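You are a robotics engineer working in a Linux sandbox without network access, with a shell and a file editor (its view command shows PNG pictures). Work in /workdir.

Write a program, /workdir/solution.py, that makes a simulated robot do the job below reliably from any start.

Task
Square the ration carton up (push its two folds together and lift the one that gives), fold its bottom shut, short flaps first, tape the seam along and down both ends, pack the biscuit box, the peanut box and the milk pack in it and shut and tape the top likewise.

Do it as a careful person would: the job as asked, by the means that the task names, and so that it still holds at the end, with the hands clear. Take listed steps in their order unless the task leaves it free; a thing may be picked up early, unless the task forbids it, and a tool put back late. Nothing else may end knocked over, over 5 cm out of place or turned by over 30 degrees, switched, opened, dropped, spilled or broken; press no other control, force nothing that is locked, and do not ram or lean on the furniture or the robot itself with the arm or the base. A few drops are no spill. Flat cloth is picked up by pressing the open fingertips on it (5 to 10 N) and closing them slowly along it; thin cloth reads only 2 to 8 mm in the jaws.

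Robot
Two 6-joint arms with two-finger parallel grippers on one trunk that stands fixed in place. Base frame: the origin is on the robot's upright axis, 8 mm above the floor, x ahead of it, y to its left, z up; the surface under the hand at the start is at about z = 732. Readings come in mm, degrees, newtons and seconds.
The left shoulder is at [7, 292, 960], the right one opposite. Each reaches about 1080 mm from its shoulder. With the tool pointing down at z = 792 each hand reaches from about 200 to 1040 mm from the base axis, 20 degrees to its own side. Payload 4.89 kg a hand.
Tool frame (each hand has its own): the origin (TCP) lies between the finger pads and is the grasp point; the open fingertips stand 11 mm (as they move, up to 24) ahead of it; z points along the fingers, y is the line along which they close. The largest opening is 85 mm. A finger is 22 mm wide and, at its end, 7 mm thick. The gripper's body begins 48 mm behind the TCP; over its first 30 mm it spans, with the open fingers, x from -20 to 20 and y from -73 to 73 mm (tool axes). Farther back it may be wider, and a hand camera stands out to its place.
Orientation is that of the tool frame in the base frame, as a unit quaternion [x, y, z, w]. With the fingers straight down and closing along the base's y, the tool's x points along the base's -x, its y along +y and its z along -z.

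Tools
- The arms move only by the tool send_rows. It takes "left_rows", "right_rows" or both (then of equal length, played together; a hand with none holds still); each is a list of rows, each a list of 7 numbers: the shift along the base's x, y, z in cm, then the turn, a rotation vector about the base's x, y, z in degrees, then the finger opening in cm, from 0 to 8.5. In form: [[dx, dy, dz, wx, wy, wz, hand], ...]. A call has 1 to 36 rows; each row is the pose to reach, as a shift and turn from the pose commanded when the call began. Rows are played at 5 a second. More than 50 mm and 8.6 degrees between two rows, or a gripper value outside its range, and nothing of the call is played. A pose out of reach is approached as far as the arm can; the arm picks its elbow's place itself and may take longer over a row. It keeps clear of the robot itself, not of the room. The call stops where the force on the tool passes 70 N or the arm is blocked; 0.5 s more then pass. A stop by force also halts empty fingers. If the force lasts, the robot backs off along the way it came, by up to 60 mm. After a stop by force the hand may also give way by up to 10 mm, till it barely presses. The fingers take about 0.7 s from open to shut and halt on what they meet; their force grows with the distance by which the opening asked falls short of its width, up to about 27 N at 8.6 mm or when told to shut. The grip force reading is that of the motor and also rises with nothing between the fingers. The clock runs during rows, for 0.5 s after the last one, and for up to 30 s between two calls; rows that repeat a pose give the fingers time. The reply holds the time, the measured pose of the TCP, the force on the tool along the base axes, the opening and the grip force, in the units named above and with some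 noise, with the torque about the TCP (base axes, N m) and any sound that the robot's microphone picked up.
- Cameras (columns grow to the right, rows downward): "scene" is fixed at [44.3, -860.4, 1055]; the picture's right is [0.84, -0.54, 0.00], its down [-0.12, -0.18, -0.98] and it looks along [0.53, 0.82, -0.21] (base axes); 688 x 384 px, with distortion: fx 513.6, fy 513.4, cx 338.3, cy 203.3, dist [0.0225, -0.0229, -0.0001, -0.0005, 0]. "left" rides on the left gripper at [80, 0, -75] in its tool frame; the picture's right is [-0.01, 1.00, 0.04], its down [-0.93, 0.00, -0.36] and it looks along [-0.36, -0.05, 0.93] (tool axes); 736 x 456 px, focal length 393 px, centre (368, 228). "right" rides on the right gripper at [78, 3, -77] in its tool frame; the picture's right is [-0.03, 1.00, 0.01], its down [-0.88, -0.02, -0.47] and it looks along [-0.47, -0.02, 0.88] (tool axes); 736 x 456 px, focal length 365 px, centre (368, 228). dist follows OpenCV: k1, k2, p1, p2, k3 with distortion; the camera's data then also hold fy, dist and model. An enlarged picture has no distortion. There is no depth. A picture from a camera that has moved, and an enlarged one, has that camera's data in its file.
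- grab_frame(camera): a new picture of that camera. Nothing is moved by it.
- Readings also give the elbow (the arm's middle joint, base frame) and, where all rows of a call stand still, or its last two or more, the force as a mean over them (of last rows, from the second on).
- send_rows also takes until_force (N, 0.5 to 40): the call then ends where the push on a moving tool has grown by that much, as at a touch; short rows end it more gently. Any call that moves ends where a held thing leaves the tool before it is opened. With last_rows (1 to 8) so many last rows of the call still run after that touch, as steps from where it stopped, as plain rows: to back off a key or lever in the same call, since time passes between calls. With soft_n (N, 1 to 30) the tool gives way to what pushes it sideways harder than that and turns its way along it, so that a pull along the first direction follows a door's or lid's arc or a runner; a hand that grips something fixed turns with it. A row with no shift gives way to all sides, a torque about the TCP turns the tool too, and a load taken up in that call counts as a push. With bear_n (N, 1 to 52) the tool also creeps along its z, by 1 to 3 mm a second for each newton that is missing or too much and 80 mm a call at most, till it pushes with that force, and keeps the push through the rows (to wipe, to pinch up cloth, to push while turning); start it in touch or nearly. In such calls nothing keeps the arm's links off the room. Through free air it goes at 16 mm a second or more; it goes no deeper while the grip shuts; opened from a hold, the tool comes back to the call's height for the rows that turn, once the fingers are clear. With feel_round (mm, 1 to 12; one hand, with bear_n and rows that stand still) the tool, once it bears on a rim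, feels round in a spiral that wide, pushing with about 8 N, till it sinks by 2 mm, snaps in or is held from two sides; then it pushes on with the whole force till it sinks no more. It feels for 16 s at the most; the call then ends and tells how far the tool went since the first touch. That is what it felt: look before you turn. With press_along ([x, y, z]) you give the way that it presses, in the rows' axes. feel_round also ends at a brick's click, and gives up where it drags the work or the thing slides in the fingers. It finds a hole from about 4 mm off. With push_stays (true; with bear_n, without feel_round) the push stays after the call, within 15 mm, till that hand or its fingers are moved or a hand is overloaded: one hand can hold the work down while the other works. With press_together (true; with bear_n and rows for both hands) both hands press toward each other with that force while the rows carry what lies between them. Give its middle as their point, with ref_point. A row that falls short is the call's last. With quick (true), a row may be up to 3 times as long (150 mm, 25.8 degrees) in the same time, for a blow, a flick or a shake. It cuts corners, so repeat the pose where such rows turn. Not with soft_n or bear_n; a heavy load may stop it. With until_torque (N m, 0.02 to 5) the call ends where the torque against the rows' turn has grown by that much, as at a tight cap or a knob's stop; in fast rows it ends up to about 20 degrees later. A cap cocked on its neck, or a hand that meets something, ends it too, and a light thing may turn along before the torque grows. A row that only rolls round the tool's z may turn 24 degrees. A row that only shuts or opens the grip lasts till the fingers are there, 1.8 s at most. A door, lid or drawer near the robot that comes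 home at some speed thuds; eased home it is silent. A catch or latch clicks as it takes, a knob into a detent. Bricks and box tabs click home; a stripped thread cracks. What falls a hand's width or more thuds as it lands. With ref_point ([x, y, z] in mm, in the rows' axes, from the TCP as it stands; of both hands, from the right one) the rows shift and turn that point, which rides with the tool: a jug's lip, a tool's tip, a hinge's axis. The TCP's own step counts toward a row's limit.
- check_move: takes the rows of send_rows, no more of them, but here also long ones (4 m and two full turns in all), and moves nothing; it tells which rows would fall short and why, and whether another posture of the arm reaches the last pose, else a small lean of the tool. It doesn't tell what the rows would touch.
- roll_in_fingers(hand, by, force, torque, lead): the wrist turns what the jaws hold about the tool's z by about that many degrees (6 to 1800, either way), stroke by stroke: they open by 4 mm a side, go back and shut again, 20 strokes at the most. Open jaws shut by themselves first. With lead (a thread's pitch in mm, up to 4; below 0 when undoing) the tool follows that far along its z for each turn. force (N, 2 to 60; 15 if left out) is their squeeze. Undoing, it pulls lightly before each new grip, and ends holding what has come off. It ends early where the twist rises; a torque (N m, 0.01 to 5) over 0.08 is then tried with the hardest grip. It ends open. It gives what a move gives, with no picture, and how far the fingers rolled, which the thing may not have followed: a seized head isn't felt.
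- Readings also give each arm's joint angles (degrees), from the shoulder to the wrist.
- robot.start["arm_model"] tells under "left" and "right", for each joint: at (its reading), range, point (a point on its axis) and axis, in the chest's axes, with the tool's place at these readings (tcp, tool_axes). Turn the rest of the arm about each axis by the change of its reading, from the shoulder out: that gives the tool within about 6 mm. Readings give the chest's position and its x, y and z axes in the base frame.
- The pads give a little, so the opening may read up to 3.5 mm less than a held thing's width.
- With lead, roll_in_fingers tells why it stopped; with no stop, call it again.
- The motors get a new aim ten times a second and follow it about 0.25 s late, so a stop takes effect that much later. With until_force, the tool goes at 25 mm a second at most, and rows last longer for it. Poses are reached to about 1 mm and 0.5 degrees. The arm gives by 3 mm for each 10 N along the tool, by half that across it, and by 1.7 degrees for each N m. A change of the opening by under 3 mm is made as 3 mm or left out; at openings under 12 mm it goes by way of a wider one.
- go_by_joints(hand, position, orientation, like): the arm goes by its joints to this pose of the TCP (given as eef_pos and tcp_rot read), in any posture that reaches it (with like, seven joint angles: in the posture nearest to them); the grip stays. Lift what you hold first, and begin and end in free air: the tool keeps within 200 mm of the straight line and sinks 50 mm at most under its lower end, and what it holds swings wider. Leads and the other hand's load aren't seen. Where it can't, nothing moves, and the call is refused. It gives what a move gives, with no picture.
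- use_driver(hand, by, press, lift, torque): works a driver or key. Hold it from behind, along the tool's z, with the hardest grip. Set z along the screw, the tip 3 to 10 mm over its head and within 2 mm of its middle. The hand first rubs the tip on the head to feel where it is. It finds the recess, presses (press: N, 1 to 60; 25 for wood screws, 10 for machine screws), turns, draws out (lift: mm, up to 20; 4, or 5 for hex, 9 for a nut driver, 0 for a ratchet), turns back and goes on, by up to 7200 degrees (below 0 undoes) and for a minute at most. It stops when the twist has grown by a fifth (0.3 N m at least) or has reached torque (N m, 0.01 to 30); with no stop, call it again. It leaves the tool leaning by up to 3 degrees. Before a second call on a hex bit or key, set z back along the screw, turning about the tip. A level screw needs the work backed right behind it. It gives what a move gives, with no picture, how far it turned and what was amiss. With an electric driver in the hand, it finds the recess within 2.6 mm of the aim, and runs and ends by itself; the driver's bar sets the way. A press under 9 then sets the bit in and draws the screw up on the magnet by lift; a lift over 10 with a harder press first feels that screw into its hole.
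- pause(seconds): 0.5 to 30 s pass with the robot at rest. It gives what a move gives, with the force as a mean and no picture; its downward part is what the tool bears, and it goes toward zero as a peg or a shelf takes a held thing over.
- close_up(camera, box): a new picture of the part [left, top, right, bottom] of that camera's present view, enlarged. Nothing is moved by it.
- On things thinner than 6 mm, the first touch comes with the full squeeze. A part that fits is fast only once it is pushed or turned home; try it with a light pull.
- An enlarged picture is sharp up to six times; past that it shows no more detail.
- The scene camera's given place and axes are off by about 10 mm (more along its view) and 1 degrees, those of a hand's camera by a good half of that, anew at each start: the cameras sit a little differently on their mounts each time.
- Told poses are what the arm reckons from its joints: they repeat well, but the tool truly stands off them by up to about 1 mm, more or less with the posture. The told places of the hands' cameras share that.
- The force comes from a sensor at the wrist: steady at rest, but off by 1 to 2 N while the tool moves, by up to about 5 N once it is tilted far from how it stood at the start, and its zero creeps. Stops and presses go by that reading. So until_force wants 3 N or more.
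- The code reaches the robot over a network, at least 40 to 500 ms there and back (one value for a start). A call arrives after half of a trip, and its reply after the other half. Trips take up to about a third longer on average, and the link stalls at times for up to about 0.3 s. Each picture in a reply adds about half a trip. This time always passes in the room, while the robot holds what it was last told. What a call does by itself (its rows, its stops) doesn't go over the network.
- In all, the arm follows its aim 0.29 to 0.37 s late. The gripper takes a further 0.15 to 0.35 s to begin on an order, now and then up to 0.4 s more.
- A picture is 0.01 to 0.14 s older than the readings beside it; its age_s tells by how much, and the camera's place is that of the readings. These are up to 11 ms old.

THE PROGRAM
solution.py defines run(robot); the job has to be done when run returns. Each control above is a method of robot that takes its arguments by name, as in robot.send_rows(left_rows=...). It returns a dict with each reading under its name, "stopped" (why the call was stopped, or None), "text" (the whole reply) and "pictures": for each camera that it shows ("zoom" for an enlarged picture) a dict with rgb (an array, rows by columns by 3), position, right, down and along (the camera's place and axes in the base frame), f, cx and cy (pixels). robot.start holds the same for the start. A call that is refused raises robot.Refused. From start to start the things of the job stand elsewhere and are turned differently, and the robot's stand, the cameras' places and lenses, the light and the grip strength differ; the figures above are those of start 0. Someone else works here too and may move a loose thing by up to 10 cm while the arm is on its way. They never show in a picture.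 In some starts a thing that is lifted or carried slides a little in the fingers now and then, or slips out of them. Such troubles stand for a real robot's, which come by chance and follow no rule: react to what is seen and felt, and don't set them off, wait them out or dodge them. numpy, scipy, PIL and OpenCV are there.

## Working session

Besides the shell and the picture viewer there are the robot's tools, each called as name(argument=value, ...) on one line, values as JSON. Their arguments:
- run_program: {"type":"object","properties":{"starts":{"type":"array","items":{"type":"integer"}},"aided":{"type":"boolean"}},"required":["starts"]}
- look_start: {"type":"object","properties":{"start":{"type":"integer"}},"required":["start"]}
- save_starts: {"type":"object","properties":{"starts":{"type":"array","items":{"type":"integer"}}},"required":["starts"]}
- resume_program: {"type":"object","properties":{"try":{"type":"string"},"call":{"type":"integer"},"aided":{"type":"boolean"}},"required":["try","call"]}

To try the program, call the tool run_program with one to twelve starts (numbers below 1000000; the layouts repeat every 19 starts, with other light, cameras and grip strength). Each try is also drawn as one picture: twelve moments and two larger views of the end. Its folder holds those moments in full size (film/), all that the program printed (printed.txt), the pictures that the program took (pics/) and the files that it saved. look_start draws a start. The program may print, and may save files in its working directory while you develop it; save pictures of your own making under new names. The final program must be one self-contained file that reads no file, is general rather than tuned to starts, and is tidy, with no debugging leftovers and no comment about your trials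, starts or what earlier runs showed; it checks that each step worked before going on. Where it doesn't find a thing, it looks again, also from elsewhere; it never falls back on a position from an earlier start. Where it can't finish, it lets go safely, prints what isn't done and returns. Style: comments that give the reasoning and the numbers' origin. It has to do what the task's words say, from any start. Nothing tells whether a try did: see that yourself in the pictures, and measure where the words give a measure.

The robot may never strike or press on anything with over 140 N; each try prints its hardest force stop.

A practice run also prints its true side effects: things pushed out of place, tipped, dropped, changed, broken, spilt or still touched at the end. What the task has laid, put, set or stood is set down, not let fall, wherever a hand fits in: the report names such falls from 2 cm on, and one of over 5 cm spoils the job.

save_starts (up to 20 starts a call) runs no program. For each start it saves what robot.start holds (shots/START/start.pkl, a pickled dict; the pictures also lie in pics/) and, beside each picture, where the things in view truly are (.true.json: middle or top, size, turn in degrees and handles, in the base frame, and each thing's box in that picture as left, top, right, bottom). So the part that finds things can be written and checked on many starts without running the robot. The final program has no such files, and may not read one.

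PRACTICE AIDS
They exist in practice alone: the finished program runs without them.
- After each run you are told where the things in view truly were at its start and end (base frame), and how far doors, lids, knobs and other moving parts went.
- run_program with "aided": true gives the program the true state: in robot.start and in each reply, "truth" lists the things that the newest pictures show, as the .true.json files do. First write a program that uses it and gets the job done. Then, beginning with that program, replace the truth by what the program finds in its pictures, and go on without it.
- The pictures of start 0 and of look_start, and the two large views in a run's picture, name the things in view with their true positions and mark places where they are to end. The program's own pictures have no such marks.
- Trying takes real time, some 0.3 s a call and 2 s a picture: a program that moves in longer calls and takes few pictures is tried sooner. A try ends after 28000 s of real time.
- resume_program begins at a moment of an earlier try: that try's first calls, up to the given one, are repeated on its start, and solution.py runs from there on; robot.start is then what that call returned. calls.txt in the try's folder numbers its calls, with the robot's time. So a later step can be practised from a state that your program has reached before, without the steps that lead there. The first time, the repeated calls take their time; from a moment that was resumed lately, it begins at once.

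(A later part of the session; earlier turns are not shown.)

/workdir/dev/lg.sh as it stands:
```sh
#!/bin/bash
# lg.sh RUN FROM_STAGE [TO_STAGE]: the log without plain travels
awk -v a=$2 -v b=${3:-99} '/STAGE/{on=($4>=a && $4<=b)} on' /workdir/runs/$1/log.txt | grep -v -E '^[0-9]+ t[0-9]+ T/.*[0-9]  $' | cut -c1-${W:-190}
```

run_program(starts=[58,59,61,46,49,50,51,52,54,55], aided=true)

```text
start 58: the program ran to its end; ended at 881 s after 466 calls; force stops 0; side effects: none; picture: runs/050_start58/film.png
truly, at the start (base frame, mm): ration carton middle [738.0, -180.0, 745.0], turned -101.0 degrees; biscuit box middle [773.0, 168.0, 763.0], turned 63.0 degrees; ration carton inside top [690.0, -171.0, 816.0], turned -101.0 degrees; peanut box middle [739.0, 0.0, 760.0], turned 74.0 degrees; milk pack middle [610.0, 94.0, 790.0], turned -119.0 degrees; ration carton right bottom flap middle [620.0, -336.0, 747.0], turned to -0.0 degrees (shut 90.0, open 0.0); ration carton back bottom flap middle [623.0, -301.0, 753.0], turned to 0.0 degrees (shut 90.0, open 0.0); ration carton back wall middle [713.0, -318.0, 753.0], turned to 178.0 degrees (shut 90.0, open 0.0); red tape gun middle [700.0, -557.0, 772.0], turned 31.0 degrees; ration carton front bottom flap middle [649.0, -163.0, 745.0], turned to 0.0 degrees (shut 90.0, open 0.0); ration carton back top flap middle [802.0, -335.0, 753.0], turned to 0.0 degrees (shut 90.0, open 0.0); ration carton left bottom flap middle [659.0, -130.0, 751.0], turned to 0.0 degrees (shut 90.0, open 0.0); ration carton left wall middle [745.0, -146.0, 751.0], turned to 2.0 degrees (shut 90.0, open 0.0)
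truly, at the end (base frame, mm): ration carton middle [715.0, -221.0, 800.0], turned 167.0 degrees
truly, parts that move: ration carton right bottom flap turns from 90 (shut) to 0 (open) degrees: -0 at the start, -0 to 146.7 on the way, 89.7 at the end; ration carton back bottom flap turns from 90 (shut) to 0 (open) degrees: 0 at the start, -1.5 to 90.3 on the way, 90 at the end; ration carton back wall turns from 90 (shut) to 0 (open) degrees: 178 at the start, 45 to 178 on the way, 92.7 at the end; ration carton front bottom flap turns from 90 (shut) to 0 (open) degrees: 0 at the start, -1.5 to 90.3 on the way, 90 at the end; ration carton back top flap turns from 90 (shut) to 0 (open) degrees: 0 at the start, -87 to 90.3 on the way, 90.3 at the end; ration carton left bottom flap turns from 90 (shut) to 0 (open) degrees: 0 at the start, 0 to 146.8 on the way, 89.7 at the end; ration carton left wall turns from 90 (shut) to 0 (open) degrees: 2 at the start, 2 to 135 on the way, 87.3 at the end; ration carton left top flap turns from 90 (shut) to 0 (open) degrees: 0 at the start, 0 to 146 on the way, 90 at the end
real 938

start 59: the program ran to its end; ended at 756 s after 436 calls; force stops 0; side effects: none; picture: runs/050_start59/film.png
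truly, at the start (base frame, mm): ration carton middle [646.0, -164.0, 744.0], turned -23.0 degrees; biscuit box middle [537.0, 94.0, 761.0], turned 79.0 degrees; ration carton inside top [627.0, -210.0, 816.0], turned -23.0 degrees; peanut box middle [704.0, 208.0, 758.0], turned -176.0 degrees; milk pack middle [670.0, 80.0, 788.0], turned -14.0 degrees; ration carton back bottom flap middle [741.0, -302.0, 753.0], turned to 0.0 degrees (shut 90.0, open 0.0); red tape gun middle [649.0, -475.0, 771.0], turned -25.0 degrees; ration carton front bottom flap middle [611.0, -248.0, 744.0], turned to 0.0 degrees (shut 90.0, open 0.0); ration carton left bottom flap middle [580.0, -231.0, 750.0], turned to 0.0 degrees (shut 90.0, open 0.0); ration carton right bottom flap middle [774.0, -312.0, 746.0], turned to -0.0 degrees (shut 90.0, open 0.0); ration carton back wall middle [776.0, -217.0, 753.0], turned to 178.0 degrees (shut 90.0, open 0.0); ration carton left wall middle [614.0, -150.0, 750.0], turned to 2.0 degrees (shut 90.0, open 0.0); ration carton back top flap middle [811.0, -133.0, 753.0], turned to 0.0 degrees (shut 90.0, open 0.0); ration carton left top flap middle [647.0, -70.0, 750.0], turned to 0.0 degrees (shut 90.0, open 0.0); ration carton front top flap middle [681.0, -79.0, 744.0], turned to 0.0 degrees (shut 90.0, open 0.0)
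truly, at the end (base frame, mm): ration carton middle [684.0, -208.0, 800.0], turned -149.0 degrees
truly, parts that move: ration carton back bottom flap turns from 90 (shut) to 0 (open) degrees: 0 at the start, -0.2 to 90.3 on the way, 90 at the end; ration carton front bottom flap turns from 90 (shut) to 0 (open) degrees: 0 at the start, 0 to 90.4 on the way, 90 at the end; ration carton left bottom flap turns from 90 (shut) to 0 (open) degrees: 0 at the start, 0 to 146.3 on the way, 89.7 at the end; ration carton right bottom flap turns from 90 (shut) to 0 (open) degrees: -0 at the start, -0 to 145.1 on the way, 89.7 at the end; ration carton back wall turns from 90 (shut) to 0 (open) degrees: 178 at the start, 45 to 178 on the way, 91.8 at the end; ration carton left wall turns from 90 (shut) to 0 (open) degrees: 2 at the start, 2 to 135 on the way, 88.2 at the end; ration carton back top flap turns from 90 (shut) to 0 (open) degrees: 0 at the start, -87.7 to 90.3 on the way, 90.3 at the end; ration carton left top flap turns from 90 (shut) to 0 (open) degrees: 0 at the start, 0 to 144.9 on the way, 90 at the end
real 843

start 61: the program ran to its end; ended at 910 s after 469 calls; force stops 0; side effects: wj biscuits broken; picture: runs/050_start61/film.png
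truly, at the start (base frame, mm): ration carton middle [665.0, -163.0, 743.0], turned -117.0 degrees; biscuit box middle [578.0, 8.0, 762.0], turned 9.0 degrees; ration carton inside top [621.0, -141.0, 815.0], turned -117.0 degrees; peanut box middle [635.0, 165.0, 759.0], turned 126.0 degrees; milk pack middle [809.0, 79.0, 789.0], turned 66.0 degrees; ration carton back top flap middle [684.0, -329.0, 752.0], turned to 0.0 degrees (shut 90.0, open 0.0); red tape gun middle [657.0, -584.0, 770.0], turned 63.0 degrees; ration carton back wall middle [603.0, -288.0, 752.0], turned to 178.0 degrees (shut 90.0, open 0.0); ration carton left bottom flap middle [603.0, -93.0, 749.0], turned to 0.0 degrees (shut 90.0, open 0.0); ration carton back bottom flap middle [521.0, -247.0, 752.0], turned to 0.0 degrees (shut 90.0, open 0.0); ration carton front bottom flap middle [584.0, -122.0, 743.0], turned to 0.0 degrees (shut 90.0, open 0.0); ration carton front top flap middle [747.0, -204.0, 743.0], turned to 0.0 degrees (shut 90.0, open 0.0)
truly, at the end (base frame, mm): ration carton middle [587.0, -111.0, 799.0], turned 30.0 degrees; red tape gun middle [659.0, -584.0, 770.0], turned 63.0 degrees
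truly, parts that move: ration carton back top flap turns from 90 (shut) to 0 (open) degrees: 0 at the start, -88.4 to 90.3 on the way, 90.3 at the end; ration carton back wall turns from 90 (shut) to 0 (open) degrees: 178 at the start, 45 to 178 on the way, 91.5 at the end; ration carton left bottom flap turns from 90 (shut) to 0 (open) degrees: 0 at the start, 0 to 144.9 on the way, 89.7 at the end; ration carton back bottom flap turns from 90 (shut) to 0 (open) degrees: 0 at the start, 0 to 90.3 on the way, 90 at the end; ration carton front bottom flap turns from 90 (shut) to 0 (open) degrees: 0 at the start, 0 to 90.3 on the way, 90 at the end; ration carton front top flap turns from 90 (shut) to 0 (open) degrees: 0 at the start, -87.4 to 90.3 on the way, 90.3 at the end; ration carton left wall turns from 90 (shut) to 0 (open) degrees: 2 at the start, 2 to 135 on the way, 88.5 at the end; ration carton right wall turns from 90 (shut) to 0 (open) degrees: 2 at the start, 2 to 135 on the way, 88.5 at the end
real 1067

start 46: the program ran to its end; ended at 810 s after 441 calls; force stops 0; side effects: none; picture: runs/050_start46/film.png
truly, at the start (base frame, mm): biscuit box middle [295.0, 42.0, 760.0], turned 102.0 degrees; ration carton inside top [287.0, -179.0, 814.0], turned -62.0 degrees; peanut box middle [484.0, -13.0, 757.0], turned 70.0 degrees; milk pack middle [392.0, 218.0, 792.0], turned 155.0 degrees; red tape gun middle [538.0, -613.0, 770.0], turned 19.0 degrees; ration carton right top flap middle [491.0, -269.0, 745.0], turned to -0.0 degrees (shut 90.0, open 0.0); ration carton right wall middle [414.0, -310.0, 745.0], turned to 2.0 degrees (shut 90.0, open 0.0); leaflet middle [729.0, -161.0, 873.0], turned -72.0 degrees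; ration carton back top flap middle [477.0, -236.0, 751.0], turned to 0.0 degrees (shut 90.0, open 0.0); ration carton back wall middle [397.0, -279.0, 751.0], turned to 178.0 degrees (shut 90.0, open 0.0); ration carton right bottom flap middle [336.0, -352.0, 745.0], turned to -0.0 degrees (shut 90.0, open 0.0); ration carton back bottom flap middle [316.0, -322.0, 751.0], turned to 0.0 degrees (shut 90.0, open 0.0); ration carton left top flap middle [391.0, -84.0, 749.0], turned to 0.0 degrees (shut 90.0, open 0.0); ration carton front top flap middle [411.0, -113.0, 742.0], turned to 0.0 degrees (shut 90.0, open 0.0)
truly, at the end (base frame, mm): ration carton middle [468.0, -228.0, 798.0], turned 29.0 degrees; red tape gun middle [540.0, -615.0, 770.0], turned 19.0 degrees; ration carton left top flap middle [443.0, -322.0, 850.0], turned to 90.0 degrees (shut 90.0, open 0.0); ration carton back top flap middle [526.0, -319.0, 854.0], turned to 90.3 degrees (shut 90.0, open 0.0); ration carton left wall middle [412.0, -341.0, 798.0], turned to 87.3 degrees (shut 90.0, open 0.0); ration carton back wall middle [543.0, -350.0, 798.0], turned to 92.7 degrees (shut 90.0, open 0.0)
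truly, parts that move: ration carton right top flap turns from 90 (shut) to 0 (open) degrees: -0 at the start, -0 to 145.2 on the way, 90 at the end; ration carton right wall turns from 90 (shut) to 0 (open) degrees: 2 at the start, 2 to 135 on the way, 87.3 at the end; ration carton back top flap turns from 90 (shut) to 0 (open) degrees: 0 at the start, -88.6 to 90.3 on the way, 90.3 at the end; ration carton back wall turns from 90 (shut) to 0 (open) degrees: 178 at the start, 45 to 178 on the way, 92.7 at the end; ration carton right bottom flap turns from 90 (shut) to 0 (open) degrees: -0 at the start, -0 to 146.2 on the way, 89.7 at the end; ration carton back bottom flap turns from 90 (shut) to 0 (open) degrees: 0 at the start, 0 to 90.3 on the way, 90 at the end; ration carton left top flap turns from 90 (shut) to 0 (open) degrees: 0 at the start, -0.1 to 147.2 on the way, 90 at the end; ration carton front top flap turns from 90 (shut) to 0 (open) degrees: 0 at the start, -88.1 to 90.3 on the way, 90.3 at the end
real 985

start 49: the program ran to its end; ended at 833 s after 466 calls; force stops 0; side effects: none; picture: runs/050_start49/film.png
truly, at the start (base frame, mm): ration carton middle [456.0, -147.0, 737.0], turned -78.0 degrees; biscuit box middle [401.0, 203.0, 755.0], turned -81.0 degrees; ration carton inside top [407.0, -157.0, 809.0], turned -78.0 degrees; peanut box middle [333.0, 54.0, 752.0], turned -35.0 degrees; milk pack middle [440.0, 66.0, 784.0], turned -97.0 degrees; red tape gun middle [529.0, -539.0, 764.0], turned 34.0 degrees; ration carton right top flap middle [577.0, -300.0, 739.0], turned to -0.0 degrees (shut 90.0, open 0.0); ration carton left top flap middle [534.0, -95.0, 743.0], turned to 0.0 degrees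 (shut 90.0, open 0.0); ration carton back top flap middle [574.0, -265.0, 746.0], turned to 0.0 degrees (shut 90.0, open 0.0); ration carton right wall middle [492.0, -318.0, 739.0], turned to 2.0 degrees (shut 90.0, open 0.0); ration carton back wall middle [485.0, -284.0, 746.0], turned to 178.0 degrees (shut 90.0, open 0.0); ration carton front top flap middle [545.0, -128.0, 737.0], turned to 0.0 degrees (shut 90.0, open 0.0); ration carton left wall middle [448.0, -113.0, 743.0], turned to 2.0 degrees (shut 90.0, open 0.0); ration carton right bottom flap middle [406.0, -336.0, 739.0], turned to -0.0 degrees (shut 90.0, open 0.0); leaflet middle [797.0, -205.0, 868.0], turned -80.0 degrees; ration carton back bottom flap middle [395.0, -303.0, 746.0], turned to 0.0 degrees (shut 90.0, open 0.0)
truly, at the end (base frame, mm): ration carton middle [473.0, -163.0, 792.0], turned 156.0 degrees; red tape gun middle [532.0, -541.0, 764.0], turned 33.0 degrees
truly, parts that move: ration carton right top flap turns from 90 (shut) to 0 (open) degrees: -0 at the start, -0.1 to 145.4 on the way, 90 at the end; ration carton left top flap turns from 90 (shut) to 0 (open) degrees: 0 at the start, 0 to 147.9 on the way, 90 at the end; ration carton back top flap turns from 90 (shut) to 0 (open) degrees: 0 at the start, -88.9 to 90.3 on the way, 90.3 at the end; ration carton right wall turns from 90 (shut) to 0 (open) degrees: 2 at the start, 2 to 134.7 on the way, 87.3 at the end; ration carton back wall turns from 90 (shut) to 0 (open) degrees: 178 at the start, 45.3 to 178 on the way, 92.7 at the end; ration carton front top flap turns from 90 (shut) to 0 (open) degrees: 0 at the start, -88.4 to 90.3 on the way, 90.3 at the end; ration carton left wall turns from 90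 (shut) to 0 (open) degrees: 2 at the start, 2 to 134.7 on the way, 87.3 at the end; ration carton right bottom flap turns from 90 (shut) to 0 (open) degrees: -0 at the start, -0 to 144.2 on the way, 89.7 at the end
real 982

start 50: the program ran to its end; ended at 1037 s after 555 calls; force stops 0; side effects: none; picture: runs/050_start50/film.png
truly, at the start (base frame, mm): ration carton middle [509.0, -122.0, 736.0], turned -131.0 degrees; biscuit box middle [447.0, 98.0, 756.0], turned 138.0 degrees; ration carton inside top [471.0, -90.0, 808.0], turned -131.0 degrees; peanut box middle [590.0, 196.0, 752.0], turned -171.0 degrees; milk pack middle [530.0, 24.0, 783.0], turned -23.0 degrees; leaflet middle [760.0, -280.0, 867.0], turned -94.0 degrees; ration carton left top flap middle [598.0, -153.0, 742.0], turned to 0.0 degrees (shut 90.0, open 0.0); ration carton front top flap middle [578.0, -182.0, 736.0], turned to 0.0 degrees (shut 90.0, open 0.0); ration carton back top flap middle [486.0, -288.0, 745.0], turned to 0.0 degrees (shut 90.0, open 0.0); ration carton left wall middle [532.0, -96.0, 742.0], turned to 2.0 degrees (shut 90.0, open 0.0); ration carton back wall middle [417.0, -228.0, 745.0], turned to 178.0 degrees (shut 90.0, open 0.0); red tape gun middle [417.0, -499.0, 763.0], turned 14.0 degrees; ration carton left bottom flap middle [466.0, -38.0, 742.0], turned to 0.0 degrees (shut 90.0, open 0.0); ration carton front bottom flap middle [440.0, -62.0, 736.0], turned to 0.0 degrees (shut 90.0, open 0.0)
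truly, at the end (base frame, mm): ration carton middle [502.0, -100.0, 792.0], turned 20.0 degrees; red tape gun middle [421.0, -500.0, 763.0], turned 15.0 degrees
truly, parts that move: ration carton left top flap turns from 90 (shut) to 0 (open) degrees: 0 at the start, 0 to 145.9 on the way, 90 at the end; ration carton front top flap turns from 90 (shut) to 0 (open) degrees: 0 at the start, -88.5 to 90.3 on the way, 90.3 at the end; ration carton back top flap turns from 90 (shut) to 0 (open) degrees: 0 at the start, -87.8 to 90.4 on the way, 90.3 at the end; ration carton left wall turns from 90 (shut) to 0 (open) degrees: 2 at the start, 2 to 134.7 on the way, 87.7 at the end; ration carton back wall turns from 90 (shut) to 0 (open) degrees: 178 at the start, 45.3 to 178 on the way, 92.3 at the end; ration carton left bottom flap turns from 90 (shut) to 0 (open) degrees: 0 at the start, 0 to 145.4 on the way, 89.7 at the end; ration carton front bottom flap turns from 90 (shut) to 0 (open) degrees: 0 at the start, 0 to 90.4 on the way, 90 at the end; ration carton back bottom flap turns from 90 (shut) to 0 (open) degrees: 0 at the start, -0.3 to 90.4 on the way, 90 at the end
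Letting go, because the tape did not unwind all along.
real 1266

start 51: the program ran to its end; ended at 960 s after 442 calls; force stops 0; side effects: none; picture: runs/050_start51/film.png
truly, at the start (base frame, mm): biscuit box middle [319.0, 208.0, 757.0], turned -51.0 degrees; ration carton inside top [418.0, -43.0, 812.0], turned -78.0 degrees; peanut box middle [518.0, 230.0, 754.0], turned 138.0 degrees; milk pack middle [405.0, 137.0, 789.0], turned -30.0 degrees; ration carton back top flap middle [585.0, -150.0, 749.0], turned to 0.0 degrees (shut 90.0, open 0.0); ration carton right top flap middle [589.0, -186.0, 743.0], turned to -0.0 degrees (shut 90.0, open 0.0); ration carton back wall middle [496.0, -170.0, 749.0], turned to 178.0 degrees (shut 90.0, open 0.0); ration carton right wall middle [503.0, -204.0, 743.0], turned to 2.0 degrees (shut 90.0, open 0.0); leaflet middle [837.0, -31.0, 871.0], turned -82.0 degrees; ration carton front top flap middle [556.0, -14.0, 740.0], turned to 0.0 degrees (shut 90.0, open 0.0); red tape gun middle [558.0, -414.0, 768.0], turned 52.0 degrees; ration carton back bottom flap middle [407.0, -189.0, 749.0], turned to 0.0 degrees (shut 90.0, open 0.0); ration carton right bottom flap middle [418.0, -222.0, 743.0], turned to -0.0 degrees (shut 90.0, open 0.0); ration carton left top flap middle [545.0, 20.0, 747.0], turned to 0.0 degrees (shut 90.0, open 0.0); ration carton left wall middle [459.0, 2.0, 747.0], turned to 2.0 degrees (shut 90.0, open 0.0); ration carton front bottom flap middle [377.0, -52.0, 740.0], turned to 0.0 degrees (shut 90.0, open 0.0)
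truly, at the end (base frame, mm): ration carton middle [534.0, -66.0, 796.0], turned 167.0 degrees; ration carton right top flap middle [478.0, 22.0, 848.0], turned to 90.0 degrees (shut 90.0, open 0.0); ration carton back top flap middle [552.0, 41.0, 851.0], turned to 90.3 degrees (shut 90.0, open 0.0); ration carton back wall middle [560.0, 75.0, 796.0], turned to 92.6 degrees (shut 90.0, open 0.0); ration carton right wall middle [443.0, 29.0, 796.0], turned to 87.4 degrees (shut 90.0, open 0.0)
truly, parts that move: ration carton back top flap turns from 90 (shut) to 0 (open) degrees: 0 at the start, -88 to 90.3 on the way, 90.3 at the end; ration carton right top flap turns from 90 (shut) to 0 (open) degrees: -0 at the start, -0 to 146.7 on the way, 90 at the end; ration carton back wall turns from 90 (shut) to 0 (open) degrees: 178 at the start, 45.4 to 178 on the way, 92.6 at the end; ration carton right wall turns from 90 (shut) to 0 (open) degrees: 2 at the start, 2 to 134.6 on the way, 87.4 at the end; ration carton front top flap turns from 90 (shut) to 0 (open) degrees: 0 at the start, -88 to 90.4 on the way, 90.3 at the end; ration carton back bottom flap turns from 90 (shut) to 0 (open) degrees: 0 at the start, -1.4 to 90.3 on the way, 90 at the end; ration carton right bottom flap turns from 90 (shut) to 0 (open) degrees: -0 at the start, -0 to 145.5 on the way, 89.7 at the end; ration carton left top flap turns from 90 (shut) to 0 (open) degrees: 0 at the start, 0 to 146.1 on the way, 90 at the end
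real 1066

start 52: the program ran to its end; ended at 829 s after 503 calls; force stops 0; side effects: none; picture: runs/050_start52/film.png
truly, at the start (base frame, mm): ration carton middle [406.0, -149.0, 743.0], turned -90.0 degrees; biscuit box middle [404.0, 81.0, 762.0], turned 180.0 degrees; ration carton inside top [357.0, -149.0, 814.0], turned -90.0 degrees; peanut box middle [384.0, 188.0, 759.0], turned -155.0 degrees; milk pack middle [528.0, 101.0, 788.0], turned 40.0 degrees; ration carton back top flap middle [499.0, -288.0, 751.0], turned to 0.0 degrees (shut 90.0, open 0.0); ration carton right top flap middle [495.0, -323.0, 745.0], turned to -0.0 degrees (shut 90.0, open 0.0); ration carton back wall middle [407.0, -289.0, 751.0], turned to 178.0 degrees (shut 90.0, open 0.0); ration carton right wall middle [408.0, -324.0, 745.0], turned to 2.0 degrees (shut 90.0, open 0.0); ration carton front top flap middle [497.0, -148.0, 743.0], turned to 0.0 degrees (shut 90.0, open 0.0); ration carton right bottom flap middle [320.0, -325.0, 745.0], turned to -0.0 degrees (shut 90.0, open 0.0); ration carton back bottom flap middle [316.0, -289.0, 751.0], turned to 0.0 degrees (shut 90.0, open 0.0); ration carton left top flap middle [493.0, -113.0, 749.0], turned to 0.0 degrees (shut 90.0, open 0.0); red tape gun middle [497.0, -602.0, 770.0], turned -54.0 degrees; ration carton left wall middle [406.0, -114.0, 749.0], turned to 2.0 degrees (shut 90.0, open 0.0); leaflet middle [774.0, -97.0, 873.0], turned -102.0 degrees
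truly, at the end (base frame, mm): ration carton middle [467.0, -163.0, 798.0], turned 156.0 degrees; red tape gun middle [495.0, -603.0, 770.0], turned -55.0 degrees
truly, parts that move: ration carton back top flap turns from 90 (shut) to 0 (open) degrees: 0 at the start, -88.5 to 90.3 on the way, 90.3 at the end; ration carton right top flap turns from 90 (shut) to 0 (open) degrees: -0 at the start, -0.4 to 145.3 on the way, 90 at the end; ration carton back wall turns from 90 (shut) to 0 (open) degrees: 178 at the start, 45 to 178 on the way, 92.7 at the end; ration carton right wall turns from 90 (shut) to 0 (open) degrees: 2 at the start, 2 to 135 on the way, 87.3 at the end; ration carton front top flap turns from 90 (shut) to 0 (open) degrees: 0 at the start, -89.3 to 90.4 on the way, 90.3 at the end; ration carton right bottom flap turns from 90 (shut) to 0 (open) degrees: -0 at the start, -0 to 146.2 on the way, 89.7 at the end; ration carton back bottom flap turns from 90 (shut) to 0 (open) degrees: 0 at the start, -1.5 to 90.3 on the way, 90 at the end; ration carton left top flap turns from 90 (shut) to 0 (open) degrees: 0 at the start, 0 to 148.3 on the way, 90.1 at the end
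Letting go, because the fingers came down on the biscuit box.
real 944

start 54: the program ran to its end; ended at 981 s after 482 calls; force stops 0; side effects: wj milk broken; picture: runs/050_start54/film.png
truly, at the start (base frame, mm): ration carton middle [501.0, -210.0, 741.0], turned -113.0 degrees; biscuit box middle [307.0, -36.0, 759.0], turned 111.0 degrees; ration carton inside top [456.0, -191.0, 813.0], turned -113.0 degrees; peanut box middle [377.0, 222.0, 756.0], turned 44.0 degrees; milk pack middle [424.0, 64.0, 786.0], turned -26.0 degrees; ration carton back top flap middle [530.0, -375.0, 750.0], turned to 0.0 degrees (shut 90.0, open 0.0); ration carton back wall middle [446.0, -339.0, 750.0], turned to 178.0 degrees (shut 90.0, open 0.0); ration carton front top flap middle [585.0, -247.0, 741.0], turned to 0.0 degrees (shut 90.0, open 0.0); ration carton left top flap middle [596.0, -213.0, 748.0], turned to 0.0 degrees (shut 90.0, open 0.0); red tape gun middle [621.0, -595.0, 768.0], turned -27.0 degrees; ration carton left wall middle [515.0, -178.0, 748.0], turned to 2.0 degrees (shut 90.0, open 0.0); ration carton back bottom flap middle [362.0, -302.0, 750.0], turned to 0.0 degrees (shut 90.0, open 0.0); ration carton right bottom flap middle [352.0, -336.0, 744.0], turned to -0.0 degrees (shut 90.0, open 0.0); leaflet middle [776.0, -167.0, 872.0], turned -88.0 degrees; ration carton front bottom flap middle [418.0, -174.0, 741.0], turned to 0.0 degrees (shut 90.0, open 0.0); ration carton left bottom flap middle [435.0, -143.0, 748.0], turned to 0.0 degrees (shut 90.0, open 0.0)
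truly, at the end (base frame, mm): ration carton middle [468.0, -165.0, 797.0], turned 157.0 degrees; red tape gun middle [620.0, -596.0, 768.0], turned -27.0 degrees
truly, parts that move: ration carton back top flap turns from 90 (shut) to 0 (open) degrees: 0 at the start, -87.6 to 90.3 on the way, 90.3 at the end; ration carton back wall turns from 90 (shut) to 0 (open) degrees: 178 at the start, 45 to 178 on the way, 92.5 at the end; ration carton front top flap turns from 90 (shut) to 0 (open) degrees: 0 at the start, -88.6 to 90.3 on the way, 90.3 at the end; ration carton left top flap turns from 90 (shut) to 0 (open) degrees: 0 at the start, 0 to 147.1 on the way, 90 at the end; ration carton left wall turns from 90 (shut) to 0 (open) degrees: 2 at the start, 2 to 135 on the way, 87.5 at the end; ration carton back bottom flap turns from 90 (shut) to 0 (open) degrees: 0 at the start, -1.5 to 90.3 on the way, 90 at the end; ration carton right bottom flap turns from 90 (shut) to 0 (open) degrees: -0 at the start, -0 to 145.8 on the way, 89.7 at the end; ration carton front bottom flap turns from 90 (shut) to 0 (open) degrees: 0 at the start, -1.5 to 90.3 on the way, 90 at the end
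real 1115

start 55: the program ran to its end; ended at 901 s after 482 calls; force stops 0; side effects: none; picture: runs/050_start55/film.png
truly, at the start (base frame, mm): ration carton middle [356.0, -122.0, 734.0], turned -103.0 degrees; biscuit box middle [571.0, 226.0, 754.0], turned -110.0 degrees; ration carton inside top [308.0, -111.0, 806.0], turned -103.0 degrees; peanut box middle [406.0, 87.0, 751.0], turned 162.0 degrees; milk pack middle [559.0, 4.0, 777.0], turned -70.0 degrees; leaflet middle [779.0, -215.0, 865.0], turned -104.0 degrees; ration carton back top flap middle [414.0, -279.0, 743.0], turned to 0.0 degrees (shut 90.0, open 0.0); red tape gun middle [516.0, -553.0, 761.0], turned -27.0 degrees; ration carton left top flap middle [449.0, -108.0, 740.0], turned to 0.0 degrees (shut 90.0, open 0.0); ration carton left wall middle [364.0, -88.0, 740.0], turned to 2.0 degrees (shut 90.0, open 0.0); ration carton front top flap middle [445.0, -143.0, 734.0], turned to 0.0 degrees (shut 90.0, open 0.0); ration carton back wall middle [325.0, -258.0, 743.0], turned to 178.0 degrees (shut 90.0, open 0.0)
truly, at the end (base frame, mm): ration carton middle [372.0, -115.0, 790.0], turned 157.0 degrees; red tape gun middle [517.0, -554.0, 761.0], turned -27.0 degrees; ration carton back top flap middle [409.0, -13.0, 845.0], turned to 90.3 degrees (shut 90.0, open 0.0)
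truly, parts that move: ration carton back top flap turns from 90 (shut) to 0 (open) degrees: 0 at the start, -87.7 to 90.3 on the way, 90.3 at the end; ration carton left top flap turns from 90 (shut) to 0 (open) degrees: 0 at the start, 0 to 147 on the way, 90 at the end; ration carton left wall turns from 90 (shut) to 0 (open) degrees: 2 at the start, 2 to 135 on the way, 87.7 at the end; ration carton front top flap turns from 90 (shut) to 0 (open) degrees: 0 at the start, -88.4 to 90.4 on the way, 90.3 at the end; ration carton back wall turns from 90 (shut) to 0 (open) degrees: 178 at the start, 45 to 178 on the way, 92.3 at the end; ration carton left bottom flap turns from 90 (shut) to 0 (open) degrees: 0 at the start, 0 to 145.5 on the way, 89.7 at the end; ration carton front bottom flap turns from 90 (shut) to 0 (open) degrees: 0 at the start, 0 to 90.4 on the way, 90 at the end; ration carton back bottom flap turns from 90 (shut) to 0 (open) degrees: 0 at the start, -0.1 to 90.3 on the way, 90 at the end
real 1147
```

```bash
cd /workdir; grep -n "crack\|thud" runs/050_start61/log.txt runs/050_start54/log.txt | cut -c1-200 | head; echo; W=150 dev/lg.sh 050_start61 11 12 | grep -v "# fit\|CHECK\| = W" | head -40
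```

```text
runs/050_start61/log.txt:306:296 t536 grip/take/pack L(-0.7 -1.2 -0.2) R(0.9 -0.2 0.2) g0,0 w 49.6 65.5 crack ['stopped in row 3 (left hand): the held thing left the tool']

282 # STAGE 11 pack the biscuit box
291 # spot find/locate/find_again (577.9 7.0 740.9 6.0) 0.78
291 # plan pick 31 left
294 # spot find/still_there/hover (584.6 7.1 740.9 12.0) 0.99
294 # still biscuit box hover/take/pack 0.83
295 t533 take/pack/persist L(-0.7 -0.8 -0.1) R(0.4 -0.4 0.5) g0,0 w 65.2 65.5  
296 t536 grip/take/pack L(-0.7 -1.2 -0.2) R(0.9 -0.2 0.2) g0,0 w 49.6 65.5 crack ['stopped in row 3 (left hand): the held thing left the tool']
297 t537 carry_on/grip/take L(-1.1 -0.9 -0.6) R(0.5 -0.2 0.5) g0,0 w 46.5 65.5  
298 t538 carry_on/grip/take L(-0.9 -1.1 -0.3) R(0.6 -0.1 0.5) g0,0 w 46.5 65.5  
299 t540 grip/take/pack L(-1.0 -0.9 0.2) R(0.7 -0.2 0.4) g0,0 w 53.5 65.5  
300 t542 grip/take/pack L(-1.2 -0.6 -0.2) R(0.6 -0.4 0.7) g0,0 w 45.6 65.5  
301 t544 grip/take/pack L(-0.7 -0.9 -0.1) R(0.7 -0.4 0.6) g0,0 w 53.5 65.5  
302 t546 grip/take/pack L(-0.9 -0.6 -0.1) R(0.9 -0.5 0.5) g2,0 w 45.1 65.5  
303 t548 grip/take/pack L(-0.7 -0.8 -0.4) R(0.6 -0.5 0.3) g0,0 w 54.0 65.5  
304 t550 grip/take/pack L(-0.7 -0.9 0.0) R(0.6 -0.4 0.4) g6,0 w 44.5 65.5  
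305 t552 pack/persist L(-1.0 -0.7 -2.1) R(0.8 -0.7 0.0) g6,0 w 44.5 65.5  
308 t558 pack/persist L(-0.4 -0.8 -0.8) R(1.0 -0.7 0.1) g6,0 w 44.5 65.5  
309 t564 pack/persist L(-0.6 -0.4 -0.9) R(0.7 -0.7 0.4) g5,0 w 44.5 65.5  
310 t568 touch/pack/persist L(-1.1 -0.8 -0.7) R(1.0 -0.6 0.2) g5,0 w 44.5 65.5  ['stopped in row 14 (left hand): touch']
311 t570 grip/release/pack L(-0.8 -0.2 -0.1) R(0.7 -0.7 0.4) g0,0 w 62.4 65.5  
312 t573 pack/persist L(-0.7 -0.3 -0.9) R(0.7 -0.6 0.5) g0,0 w 62.4 65.5  
315 = MOVED biscuit box (array([578.,   8., 762.]), 9.0, 0) -> (array([ 616., -241.,  770.]), 121.0, 0)
316 # STAGE 12 pack the peanut box
325 # spot find/locate/find_again (617.3 176.1 740.9 42.0) 0.40
325 # plan pick 35 left
328 # spot find/still_there/hover (635.1 164.0 740.9 132.0) 0.40
328 # still peanut box hover/take/pack 0.88
329 t604 take/pack/persist L(-0.3 0.0 0.4) R(1.0 -0.6 0.5) g0,0 w 69.2 69.2  
330 t606 grip/take/pack L(-0.8 -0.3 0.5) R(0.6 -0.5 0.6) g7,0 w 52.4 69.2  
331 t608 pack/persist L(-0.7 -0.8 -1.8) R(0.9 -0.9 0.3) g6,0 w 52.4 69.2  
334 t614 pack/persist L(-0.6 -0.7 -0.6) R(1.2 -0.3 0.6) g7,0 w 52.4 69.2  
335 t619 pack/persist L(-0.5 0.0 -0.5) R(0.9 -0.2 0.5) g6,0 w 52.4 69.2  
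336 t623 touch/pack/persist L(-0.6 0.0 0.7) R(0.9 -0.3 0.5) g7,0 w 52.4 69.2  ['stopped in row 14 (left hand): touch']
337 t625 grip/release/pack L(-0.2 -0.1 0.6) R(0.7 -0.5 0.5) g0,0 w 70.8 69.2  
338 t628 pack/persist L(0.0 0.0 -0.6) R(0.9 -0.1 0.7) g0,0 w 70.8 69.2  
341 = MOVED peanut box (array([635., 165., 759.]), 126.0, 0) -> (array([ 706., -186.,  766.]), 121.0, 0)
```

```bash
cd /workdir && W=150 dev/lg.sh 050_start54 13 14 | grep -v "CHECK\| = W" | head -40; cat src/e_hands.py
```

```text
332 # STAGE 13 pack the milk pack
341 # spot find/locate/find_again (424.0 81.9 739.2 0.0) 0.27
341 # fit locate/find_again/plan (424.1 64.0 739.2 154.3) [42.5 34.7 92. ] 0.98 from 
341 # plan pick 9 right
344 # fit still_there/hover/take (424.7 63.4 739.2 154.7) [40.9 34.7 90. ] 0.66 from (424.1 64.0 739.2 154.3)
344 # spot find/still_there/hover (316.1 -44.0 739.2 0.0) 0.00
344 # fit still_there/hover/take (316.1 -44.0 739.2 0.0) [40 33 95] 0.00 from 
344 # still milk pack hover/take/pack 0.66
345 t680 take/pack/persist L(-0.4 -0.4 0.2) R(-0.7 0.8 1.0) g0,0 w 50.4 50.8  
346 t684 grip/take/pack L(-0.4 -0.2 0.4) R(-0.3 0.8 0.8) g0,0 w 50.4 32.0  ['stopped in row 3 (right hand): the held thing left the tool']
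347 t685 carry_on/grip/take L(-0.5 -0.4 0.4) R(-0.5 1.0 0.9) g0,0 w 50.4 32.0  
348 t686 carry_on/grip/take L(-0.3 -0.3 0.5) R(-0.6 1.0 0.8) g0,0 w 50.4 32.0  
349 t689 grip/take/pack L(-0.5 -0.3 0.4) R(-0.5 0.9 1.1) g0,0 w 50.4 38.8  
350 t691 grip/take/pack L(-0.4 -0.4 0.4) R(-0.8 0.8 1.1) g0,1 w 50.4 31.2  
351 t693 grip/take/pack L(-0.4 -0.3 0.4) R(-0.7 0.9 0.9) g0,0 w 50.4 39.2  
352 t695 grip/take/pack L(-0.4 -0.2 0.6) R(-0.8 0.8 0.6) g0,0 w 50.4 38.4  ['stopped in row 3 (right hand): the held thing left the tool']
353 t696 carry_on/grip/take L(-0.1 -0.2 0.3) R(-0.8 0.7 0.8) g0,0 w 50.4 29.6  
354 t698 carry_on/grip/take L(-0.2 -0.3 0.4) R(-0.9 0.9 0.6) g0,0 w 50.4 29.6  
355 t700 grip/take/pack L(0.0 -0.4 0.2) R(-0.7 0.9 1.3) g0,0 w 50.4 38.8  
356 t702 grip/take/pack L(-0.4 -0.3 0.6) R(-0.7 0.9 1.5) g0,4 w 50.4 28.8  
357 t704 pack/persist L(-0.1 -0.2 0.4) R(-0.1 0.7 -1.5) g0,4 w 50.4 28.8  
360 t710 pack/persist L(-0.2 0.1 0.2) R(-0.9 0.5 -0.5) g0,4 w 50.4 28.8  
361 t716 pack/persist L(-0.1 -0.2 0.2) R(-1.2 -0.2 -0.3) g0,4 w 50.4 28.8  
362 t720 touch/pack/persist L(-0.2 -0.2 0.4) R(-1.7 -0.5 0.1) g0,5 w 50.4 28.8  ['stopped in row 13 (right hand): touch']
363 t722 grip/release/pack L(-0.1 -0.2 0.4) R(-1.8 -0.3 1.5) g0,0 w 50.4 46.8  
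364 t725 pack/persist L(0.1 -0.3 0.3) R(-1.2 -0.4 0.1) g0,0 w 50.4 46.8  
367 = MOVED biscuit box (array([444., -77., 766.]), -112.0, 0) -> (array([439., -91., 766.]), -108.0, 0)
367 = MOVED milk pack (array([424.,  64., 786.]), -26.0, 0) -> (array([493., -96., 789.]), -112.0, 0)
368 # fit locate_carton/pack/persist (489.0 -106.2 739.2 161.1) [ 92.5   0.5   1.1 -50.9 -43.7] 0.74 from (493.7 -95.6 739.2 157.7)
368 # STAGE 14 slide the carton back
371 # fit still_there/hover/pull (493.4 -104.8 739.2 161.2) [ 92.   -2.8   1.6 -51.1 -45.2] 0.76 from (489.0 -106.2 739.2 161.1)
371 # still carton hover/pull/slide_back 0.76
372 t737 pull/slide_back/persist L(-0.1 -0.1 0.1) R(-0.6 0.9 0.7) g0,0 w 40.0 40.0  
373 t739 grip/pull/slide_back L(0.2 0.0 0.3) R(-0.6 1.1 0.6) g38,0 w 3.6 40.0  
374 t741 pull/slide_back/persist L(-1.1 -1.9 0.3) R(-0.7 0.9 0.5) g38,0 w 3.6 40.0  
375 t743 grip/pull/slide_back L(-0.2 -0.8 0.5) R(-0.7 1.1 0.8) g0,0 w 40.0 40.0  
376 t745 pull/slide_back/persist L(0.1 -0.2 0.2) R(-0.6 0.8 0.6) g0,0 w 40.0 40.0  
379 = MOVED biscuit box (array([439., -91., 766.]), -108.0, 0) -> (array([444., -79., 766.]), -113.0, 0)
380 # fit locate_carton/pull/slide_back (494.1 -98.9 739.2 156.9) [ 92.2   0.3   1.5 -50.7 -41.9] 0.77 from (495.2 -93.4 739.2 159.1)
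# ------------------------------------------------------------------------------------ the hands

def sight(target, azimuth, tilt, distance, roll):
    """The tool's pose with its camera at that azimuth, tilt and distance from a target. The target lies
    20 degrees off the tool's axis, in the part of the picture that the fingers leave free."""
    return (place(*target, azimuth) @ turn(Y, tilt) @ turn(Z, roll - azimuth) @ turn(X, 180) @ shift(z=-distance)
            @ turn(Y, 20) @ shift(-79, 0, 76))


GIVE = 0.25                 # mm a newton: between the arm's stated give along the tool and across it
NOTHING = np.zeros((0, 4))
PARKED = {"left": finger(430, 330, 1090, 180, 0), "right": finger(400, -620, 1090, 180, 0)}


class Hands:
    """Both arms: the poses commanded, moves along paths and round obstacles, and pictures."""

    def __init__(self, robot):
        self.robot, self.reading = robot, robot.start
        self.aim = {hand: self.pose(hand) for hand in HANDS}
        self.opening = {hand: min(OPEN, self.width(hand)) for hand in HANDS}
        self.load = dict.fromkeys(HANDS, NOTHING)       # what a hand holds, as balls in its frame
        self.cameras = {hand: Camera() for hand in HANDS}
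        self.heard = []

    def pose(self, hand):
        pose = shift(*self.reading[hand + "_eef_pos"])
        pose[:3, :3] = Rotation.from_quat(self.reading[hand + "_tcp_rot"]).as_matrix()
        return pose

    def force(self, hand):
        return np.array(self.reading[hand + "_ft_force"], float)

    def width(self, hand):
        return self.reading[hand + "_gripper_width"]

    def squeeze(self, hand):
        return self.reading[hand + "_gripper_force"]

    def tool(self, hand, opening=None):
        return np.vstack([hand_balls(self.width(hand) if opening is None else opening), self.load[hand]])

    def balls(self, hand):
        centres, radii, _ = arm_balls(hand, self.pose(hand)[None], hand_balls(self.width(hand)))
        return np.c_[centres[0], radii]

    def note(self, reply):
        self.reading = {**self.reading, **reply}
        self.heard += reply.get("heard", "").replace(",", " ").split()
        return reply

    def hear(self, sound):
        """How often that sound came since the last time of asking."""
        count, self.heard = self.heard.count(sound), []
        return count

    def wait(self, seconds):
        self.note(self.robot.pause(seconds=seconds))

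    def view(self, hand):
        picture = self.note(self.robot.grab_frame(camera=hand))["pictures"][hand]
        return View(self.cameras[hand], picture, np.vstack([self.balls(each) for each in HANDS]))

    def rows(self, hands, steps):
        rows = {hand + "_rows": [] for hand in hands}
        for k, hand in enumerate(hands):
            last = np.zeros(3)
            for step, twist in (difference(self.aim[hand], poses[k]) for poses in steps):
                # Past half a turn the rotation vector has to grow on instead of flipping over.
                last = twist * (1 - 360 / norm(twist)) if norm(twist - last) > 180 else twist
                rows[hand + "_rows"].append([*(step / 10).tolist(), *last.tolist(), self.opening[hand] / 10])
        return rows

    def can_follow(self, route):
        """Ask the robot, which knows its own body better than the model does, about all but the last step."""
        steps = refine(route, 30, 6)[:-1]
        with contextlib.suppress(self.robot.Refused):
            if steps:
                reply = self.note(self.robot.check_move(**self.rows(HANDS, steps[::1 + len(steps) // 36])))
                return "hand would fall short" not in reply["text"]
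        return True

    def move(self, who, path, speed=220.0, spin=40.0, hold=0, opening=None, carrying=False, **options):
        """Follow a path: poses for one hand, or tuples of poses for a tuple of hands. Speeds are per second
        and hold counts rows at the end. Tells whether a touch, asked for by until_force, ended it."""
        hands, path = ((who,), [[pose] for pose in path]) if who in HANDS else (who, list(path))
        if opening is not None:
            self.opening.update(dict.fromkeys(hands, float(np.clip(opening, SHUT, OPEN))))
        steps = refine([[self.aim[hand] for hand in hands]] + path, speed / 5, spin / 5)
        steps += steps[-1:] * hold
        for first in range(0, len(steps), 36):
            part, meant = steps[first:first + 36], dict(self.aim)
            try:
                reply = self.note(self.robot.send_rows(**self.rows(hands, part), **options))
            except self.robot.Refused as refusal:
                raise Trouble(f"a move was refused ({refusal})") from None
            meant.update(zip(hands, part[-1]))
            # A stop or a pose out of reach leaves the command where the tool is.
            short = "out of reach" in reply["text"] or "would meet" in reply["text"]
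            let_go = bool(reply["stopped"]) and "left the tool" in reply["text"]
            loose = HANDS if let_go else hands if reply["stopped"] or short else ()
            self.aim = {hand: self.pose(hand) if hand in loose else meant[hand] for hand in HANDS}
            for hand in HANDS:      # fingers that reach the opening asked hold nothing
                if len(self.load[hand]) and (let_go and f"({hand} hand)" in reply["text"] or self.width(hand) < self.opening[hand] + 0.3):
                    self.load[hand] = NOTHING
                    raise Trouble("the load slipped from the fingers")
            if let_go and carrying:
                raise Trouble("the carton slipped from the hands")
            if let_go:
                return self.carry_on(hands, meant, steps[first:], speed, spin, options)
            if reply["stopped"] and "until_force" in options:
                return True
            if reply["stopped"]:
                raise Trouble(f"a move was stopped ({reply['stopped']})")
            if short and max(norm(self.aim[hand][:3, 3] - meant[hand][:3, 3]) for hand in hands) > 12:
                raise OutOfReach("an arm did not reach its pose")
        return False

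    def carry_on(self, hands, meant, steps, speed, spin, options):
        """Open fingers that leave the card count as losing a held thing, which halts both arms."""
        for hand in set(HANDS) - set(hands):
            self.move(hand, [meant[hand]], speed=40)
        reached = np.argmin([norm(poses[0][:3, 3] - self.aim[hands[0]][:3, 3]) for poses in steps[:36]])
        return self.move(hands, steps[reached:], speed, spin, **options)

    def touch(self, hand, beyond, force=4.0):
        """Go toward a pose till the hand meets something, and tell whether it did."""
        return self.move(hand, [beyond], speed=15, spin=10, hold=1, until_force=force)

    def press(self, hand, path, force, direction, speed=40):
        """Follow a path while bearing on a surface. The command creeps along as far as the hand went and
        the arm gave."""
        self.move(hand, path, speed, hold=5, bear_n=force, press_along=direction.tolist())
        creep = (self.pose(hand) - self.aim[hand])[:3, 3] @ direction + GIVE * force
        self.aim[hand] = shift(*creep * direction) @ self.aim[hand]

    def grip(self, who, opening):
        hands = (who,) if who in HANDS else who
        if any(abs(self.opening[hand] - opening) > 0.1 for hand in hands):
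            self.move(hands, [[self.aim[hand] for hand in hands]], hold=2, opening=opening)

    def routes(self, start, goal):
        """Ways from one posture to another, the plainest first: straight, over the top, one hand after
        the other, and by way of the parking poses or of poses scattered round the straight way."""
        def raised(poses, height):
            return [shift(z=height * (norm(a - b) > 1)) @ pose for pose, a, b in zip(poses, start, goal)]

        yield [start, goal]
        parked, scatter = [PARKED[hand] for hand in HANDS], np.random.default_rng(0)
        for height in (50, 120, 220):
            yield [start, raised(start, height), raised(goal, height), goal]
        for height in (0, 60, 160):
            up, over = raised(start, height), raised(goal, height)
            for via in ([up[0], over[1]], [over[0], up[1]]):
                yield [start, up, via, over, goal]
        for attempt in range(240):
            up, over = raised(start, scatter.uniform(0, 160)), raised(goal, scatter.uniform(0, 160))
            via = []
            for a, b, rest in zip(up, over, parked):
                pose = blend(blend(a, b, scatter.uniform()), rest, min(1, scatter.uniform(0, 1.5)))
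                pose = shift(*scatter.normal(0, attempt / 2, 3)) @ pose @ turn(scatter.normal(0, attempt / 8, 3))
                via.append(pose if norm(a - b) > 1 else a)
            yield [start, up, via, over, goal]

    def travel(self, goals, blocks, table, opening=None, spin=42.0):
        """Go through free air to the poses given by hand; the other hand stays as it is."""
        hands = tuple(hand for hand in HANDS if hand in goals)
        start = [self.aim[hand] for hand in HANDS]
        goal = [goals.get(hand, self.aim[hand]) for hand in HANDS]
        tools = {hand: self.tool(hand, max(self.width(hand), (opening or 0) * (hand in goals))) for hand in HANDS}

        def room(postures):
            return gaps(dict(zip(HANDS, np.swapaxes(postures, 0, 1))), tools, blocks, table, hands)

        # Ask for 20 mm in every gap all the way, but near the ends for no more than they have themselves.
        # Ways that give this come first; then the best of those that at least touch nothing.
        def free_routes():
            first, last, tight = room([start]), room([goal]), []
            for route in self.routes(start, goal):
                found = room(refine(route, 20, 6))
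                count = np.arange(found.shape[1])
                spare = (found - np.minimum(np.minimum(first + 2 * count, last + 2 * count[::-1]), 20)).min()
                if spare > -4:
                    yield route
                elif (found > np.minimum(np.minimum(first, last) - 8, 0)).all():
                    tight.append((-spare, len(tight), route))
            yield from (route for _, _, route in sorted(tight))

        chosen = next(filter(self.can_follow, itertools.islice(free_routes(), 8)), None)
        if chosen is None:
            raise OutOfReach("there is no free way for the arms")
        self.move(hands, [[pose for hand, pose in zip(HANDS, poses) if hand in goals] for poses in chosen[1:]],
                  spin=spin, hold=1, opening=opening)
        # In free air the reading is the better guide, so the next move takes out what error is left.
        self.aim.update({hand: self.pose(hand) for hand in hands})

    def viewpoint(self, hand, target, wish, other, blocks, table, enough):
        """The pose nearest to the wish (azimuth, tilt, distance, roll) that leaves the arm enough room, with
        the other hand at its pose and nothing in the line of sight."""
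        changes = np.array(list(itertools.product((0, -25, 25, -60, 60), (0, -12, 12, -25, 25), (0, -60, 70, 150),
                                                  (0, -30, 30, -65, 65, -110, 110))))
        poses = np.array([sight(target, *values) for values in wish + changes])
        both_poses = {each: (poses if each == hand else np.broadcast_to(other, poses.shape))[:, None] for each in HANDS}
        room = clearance(both_poses, {each: self.tool(each, OPEN) for each in HANDS}, blocks, table, (hand,))[:, 0]
        rays = np.linspace(apply(poses, [(79, 0, -76)])[:, 0], target, 16, axis=1)
        for block in blocks:
            if block.distance(np.asarray(target)) > 0:
                room = np.minimum(room, np.maximum(15 + block.distance(rays[:, :-1]).min(1), 8))
        return poses[np.argmax(np.minimum(room, enough) - abs(changes) @ (0.08, 0.15, 0.03, 0.04))]
```

```bash
cd /workdir && ls runs/050_start61 | head -40 | tr '\n' ' '; echo; sed -n '294,306p' runs/050_start61/calls.txt | cut -c1-330; W=170 dev/lg.sh 050_start61 11 12 | grep "# fit" | head -5
```

```text
calls.txt film film.png log.txt pics printed.txt solution.py state00.pkl state01.pkl state02.pkl state03.pkl state04.pkl state05.pkl state06.pkl state07.pkl state08.pkl state09.pkl state10.pkl state11.pkl state12.pkl state13.pkl state14.pkl state15.pkl state16.pkl state17.pkl state18.pkl views.pkl 
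294 527.4 s grab_frame
295 533.1 s send_rows
296 535.5 s send_rows
297 536.6 s send_rows
298 538.1 s send_rows
299 540.1 s send_rows
300 542.0 s send_rows
301 543.9 s send_rows
302 546.0 s send_rows
303 547.9 s send_rows
304 549.8 s send_rows
305 551.9 s send_rows
306 552.2 s check_move
291 # fit locate/find_again/plan (578.6 7.1 740.9 8.5) [121.6  49.4  44.1] 0.79 from 
294 # fit still_there/hover/take (579.5 7.1 740.9 8.8) [122.4  49.1  44.1] 0.83 from (578.6 7.1 740.9 8.5)
294 # fit still_there/hover/take (580.0 7.1 740.9 8.8) [123.2  49.5  42.8] 0.84 from 
316 # fit locate_carton/pack/persist (660.2 -213.4 740.9 -148.9) [ 90.8  -0.7  -0.1 -52.6 -50.2] 0.72 from (660.1 -213.3 740.9 -149.0)
325 # fit locate/find_again/plan (635.1 164.0 740.9 126.5) [88.9 53.2 37.7] 0.89 from 
```

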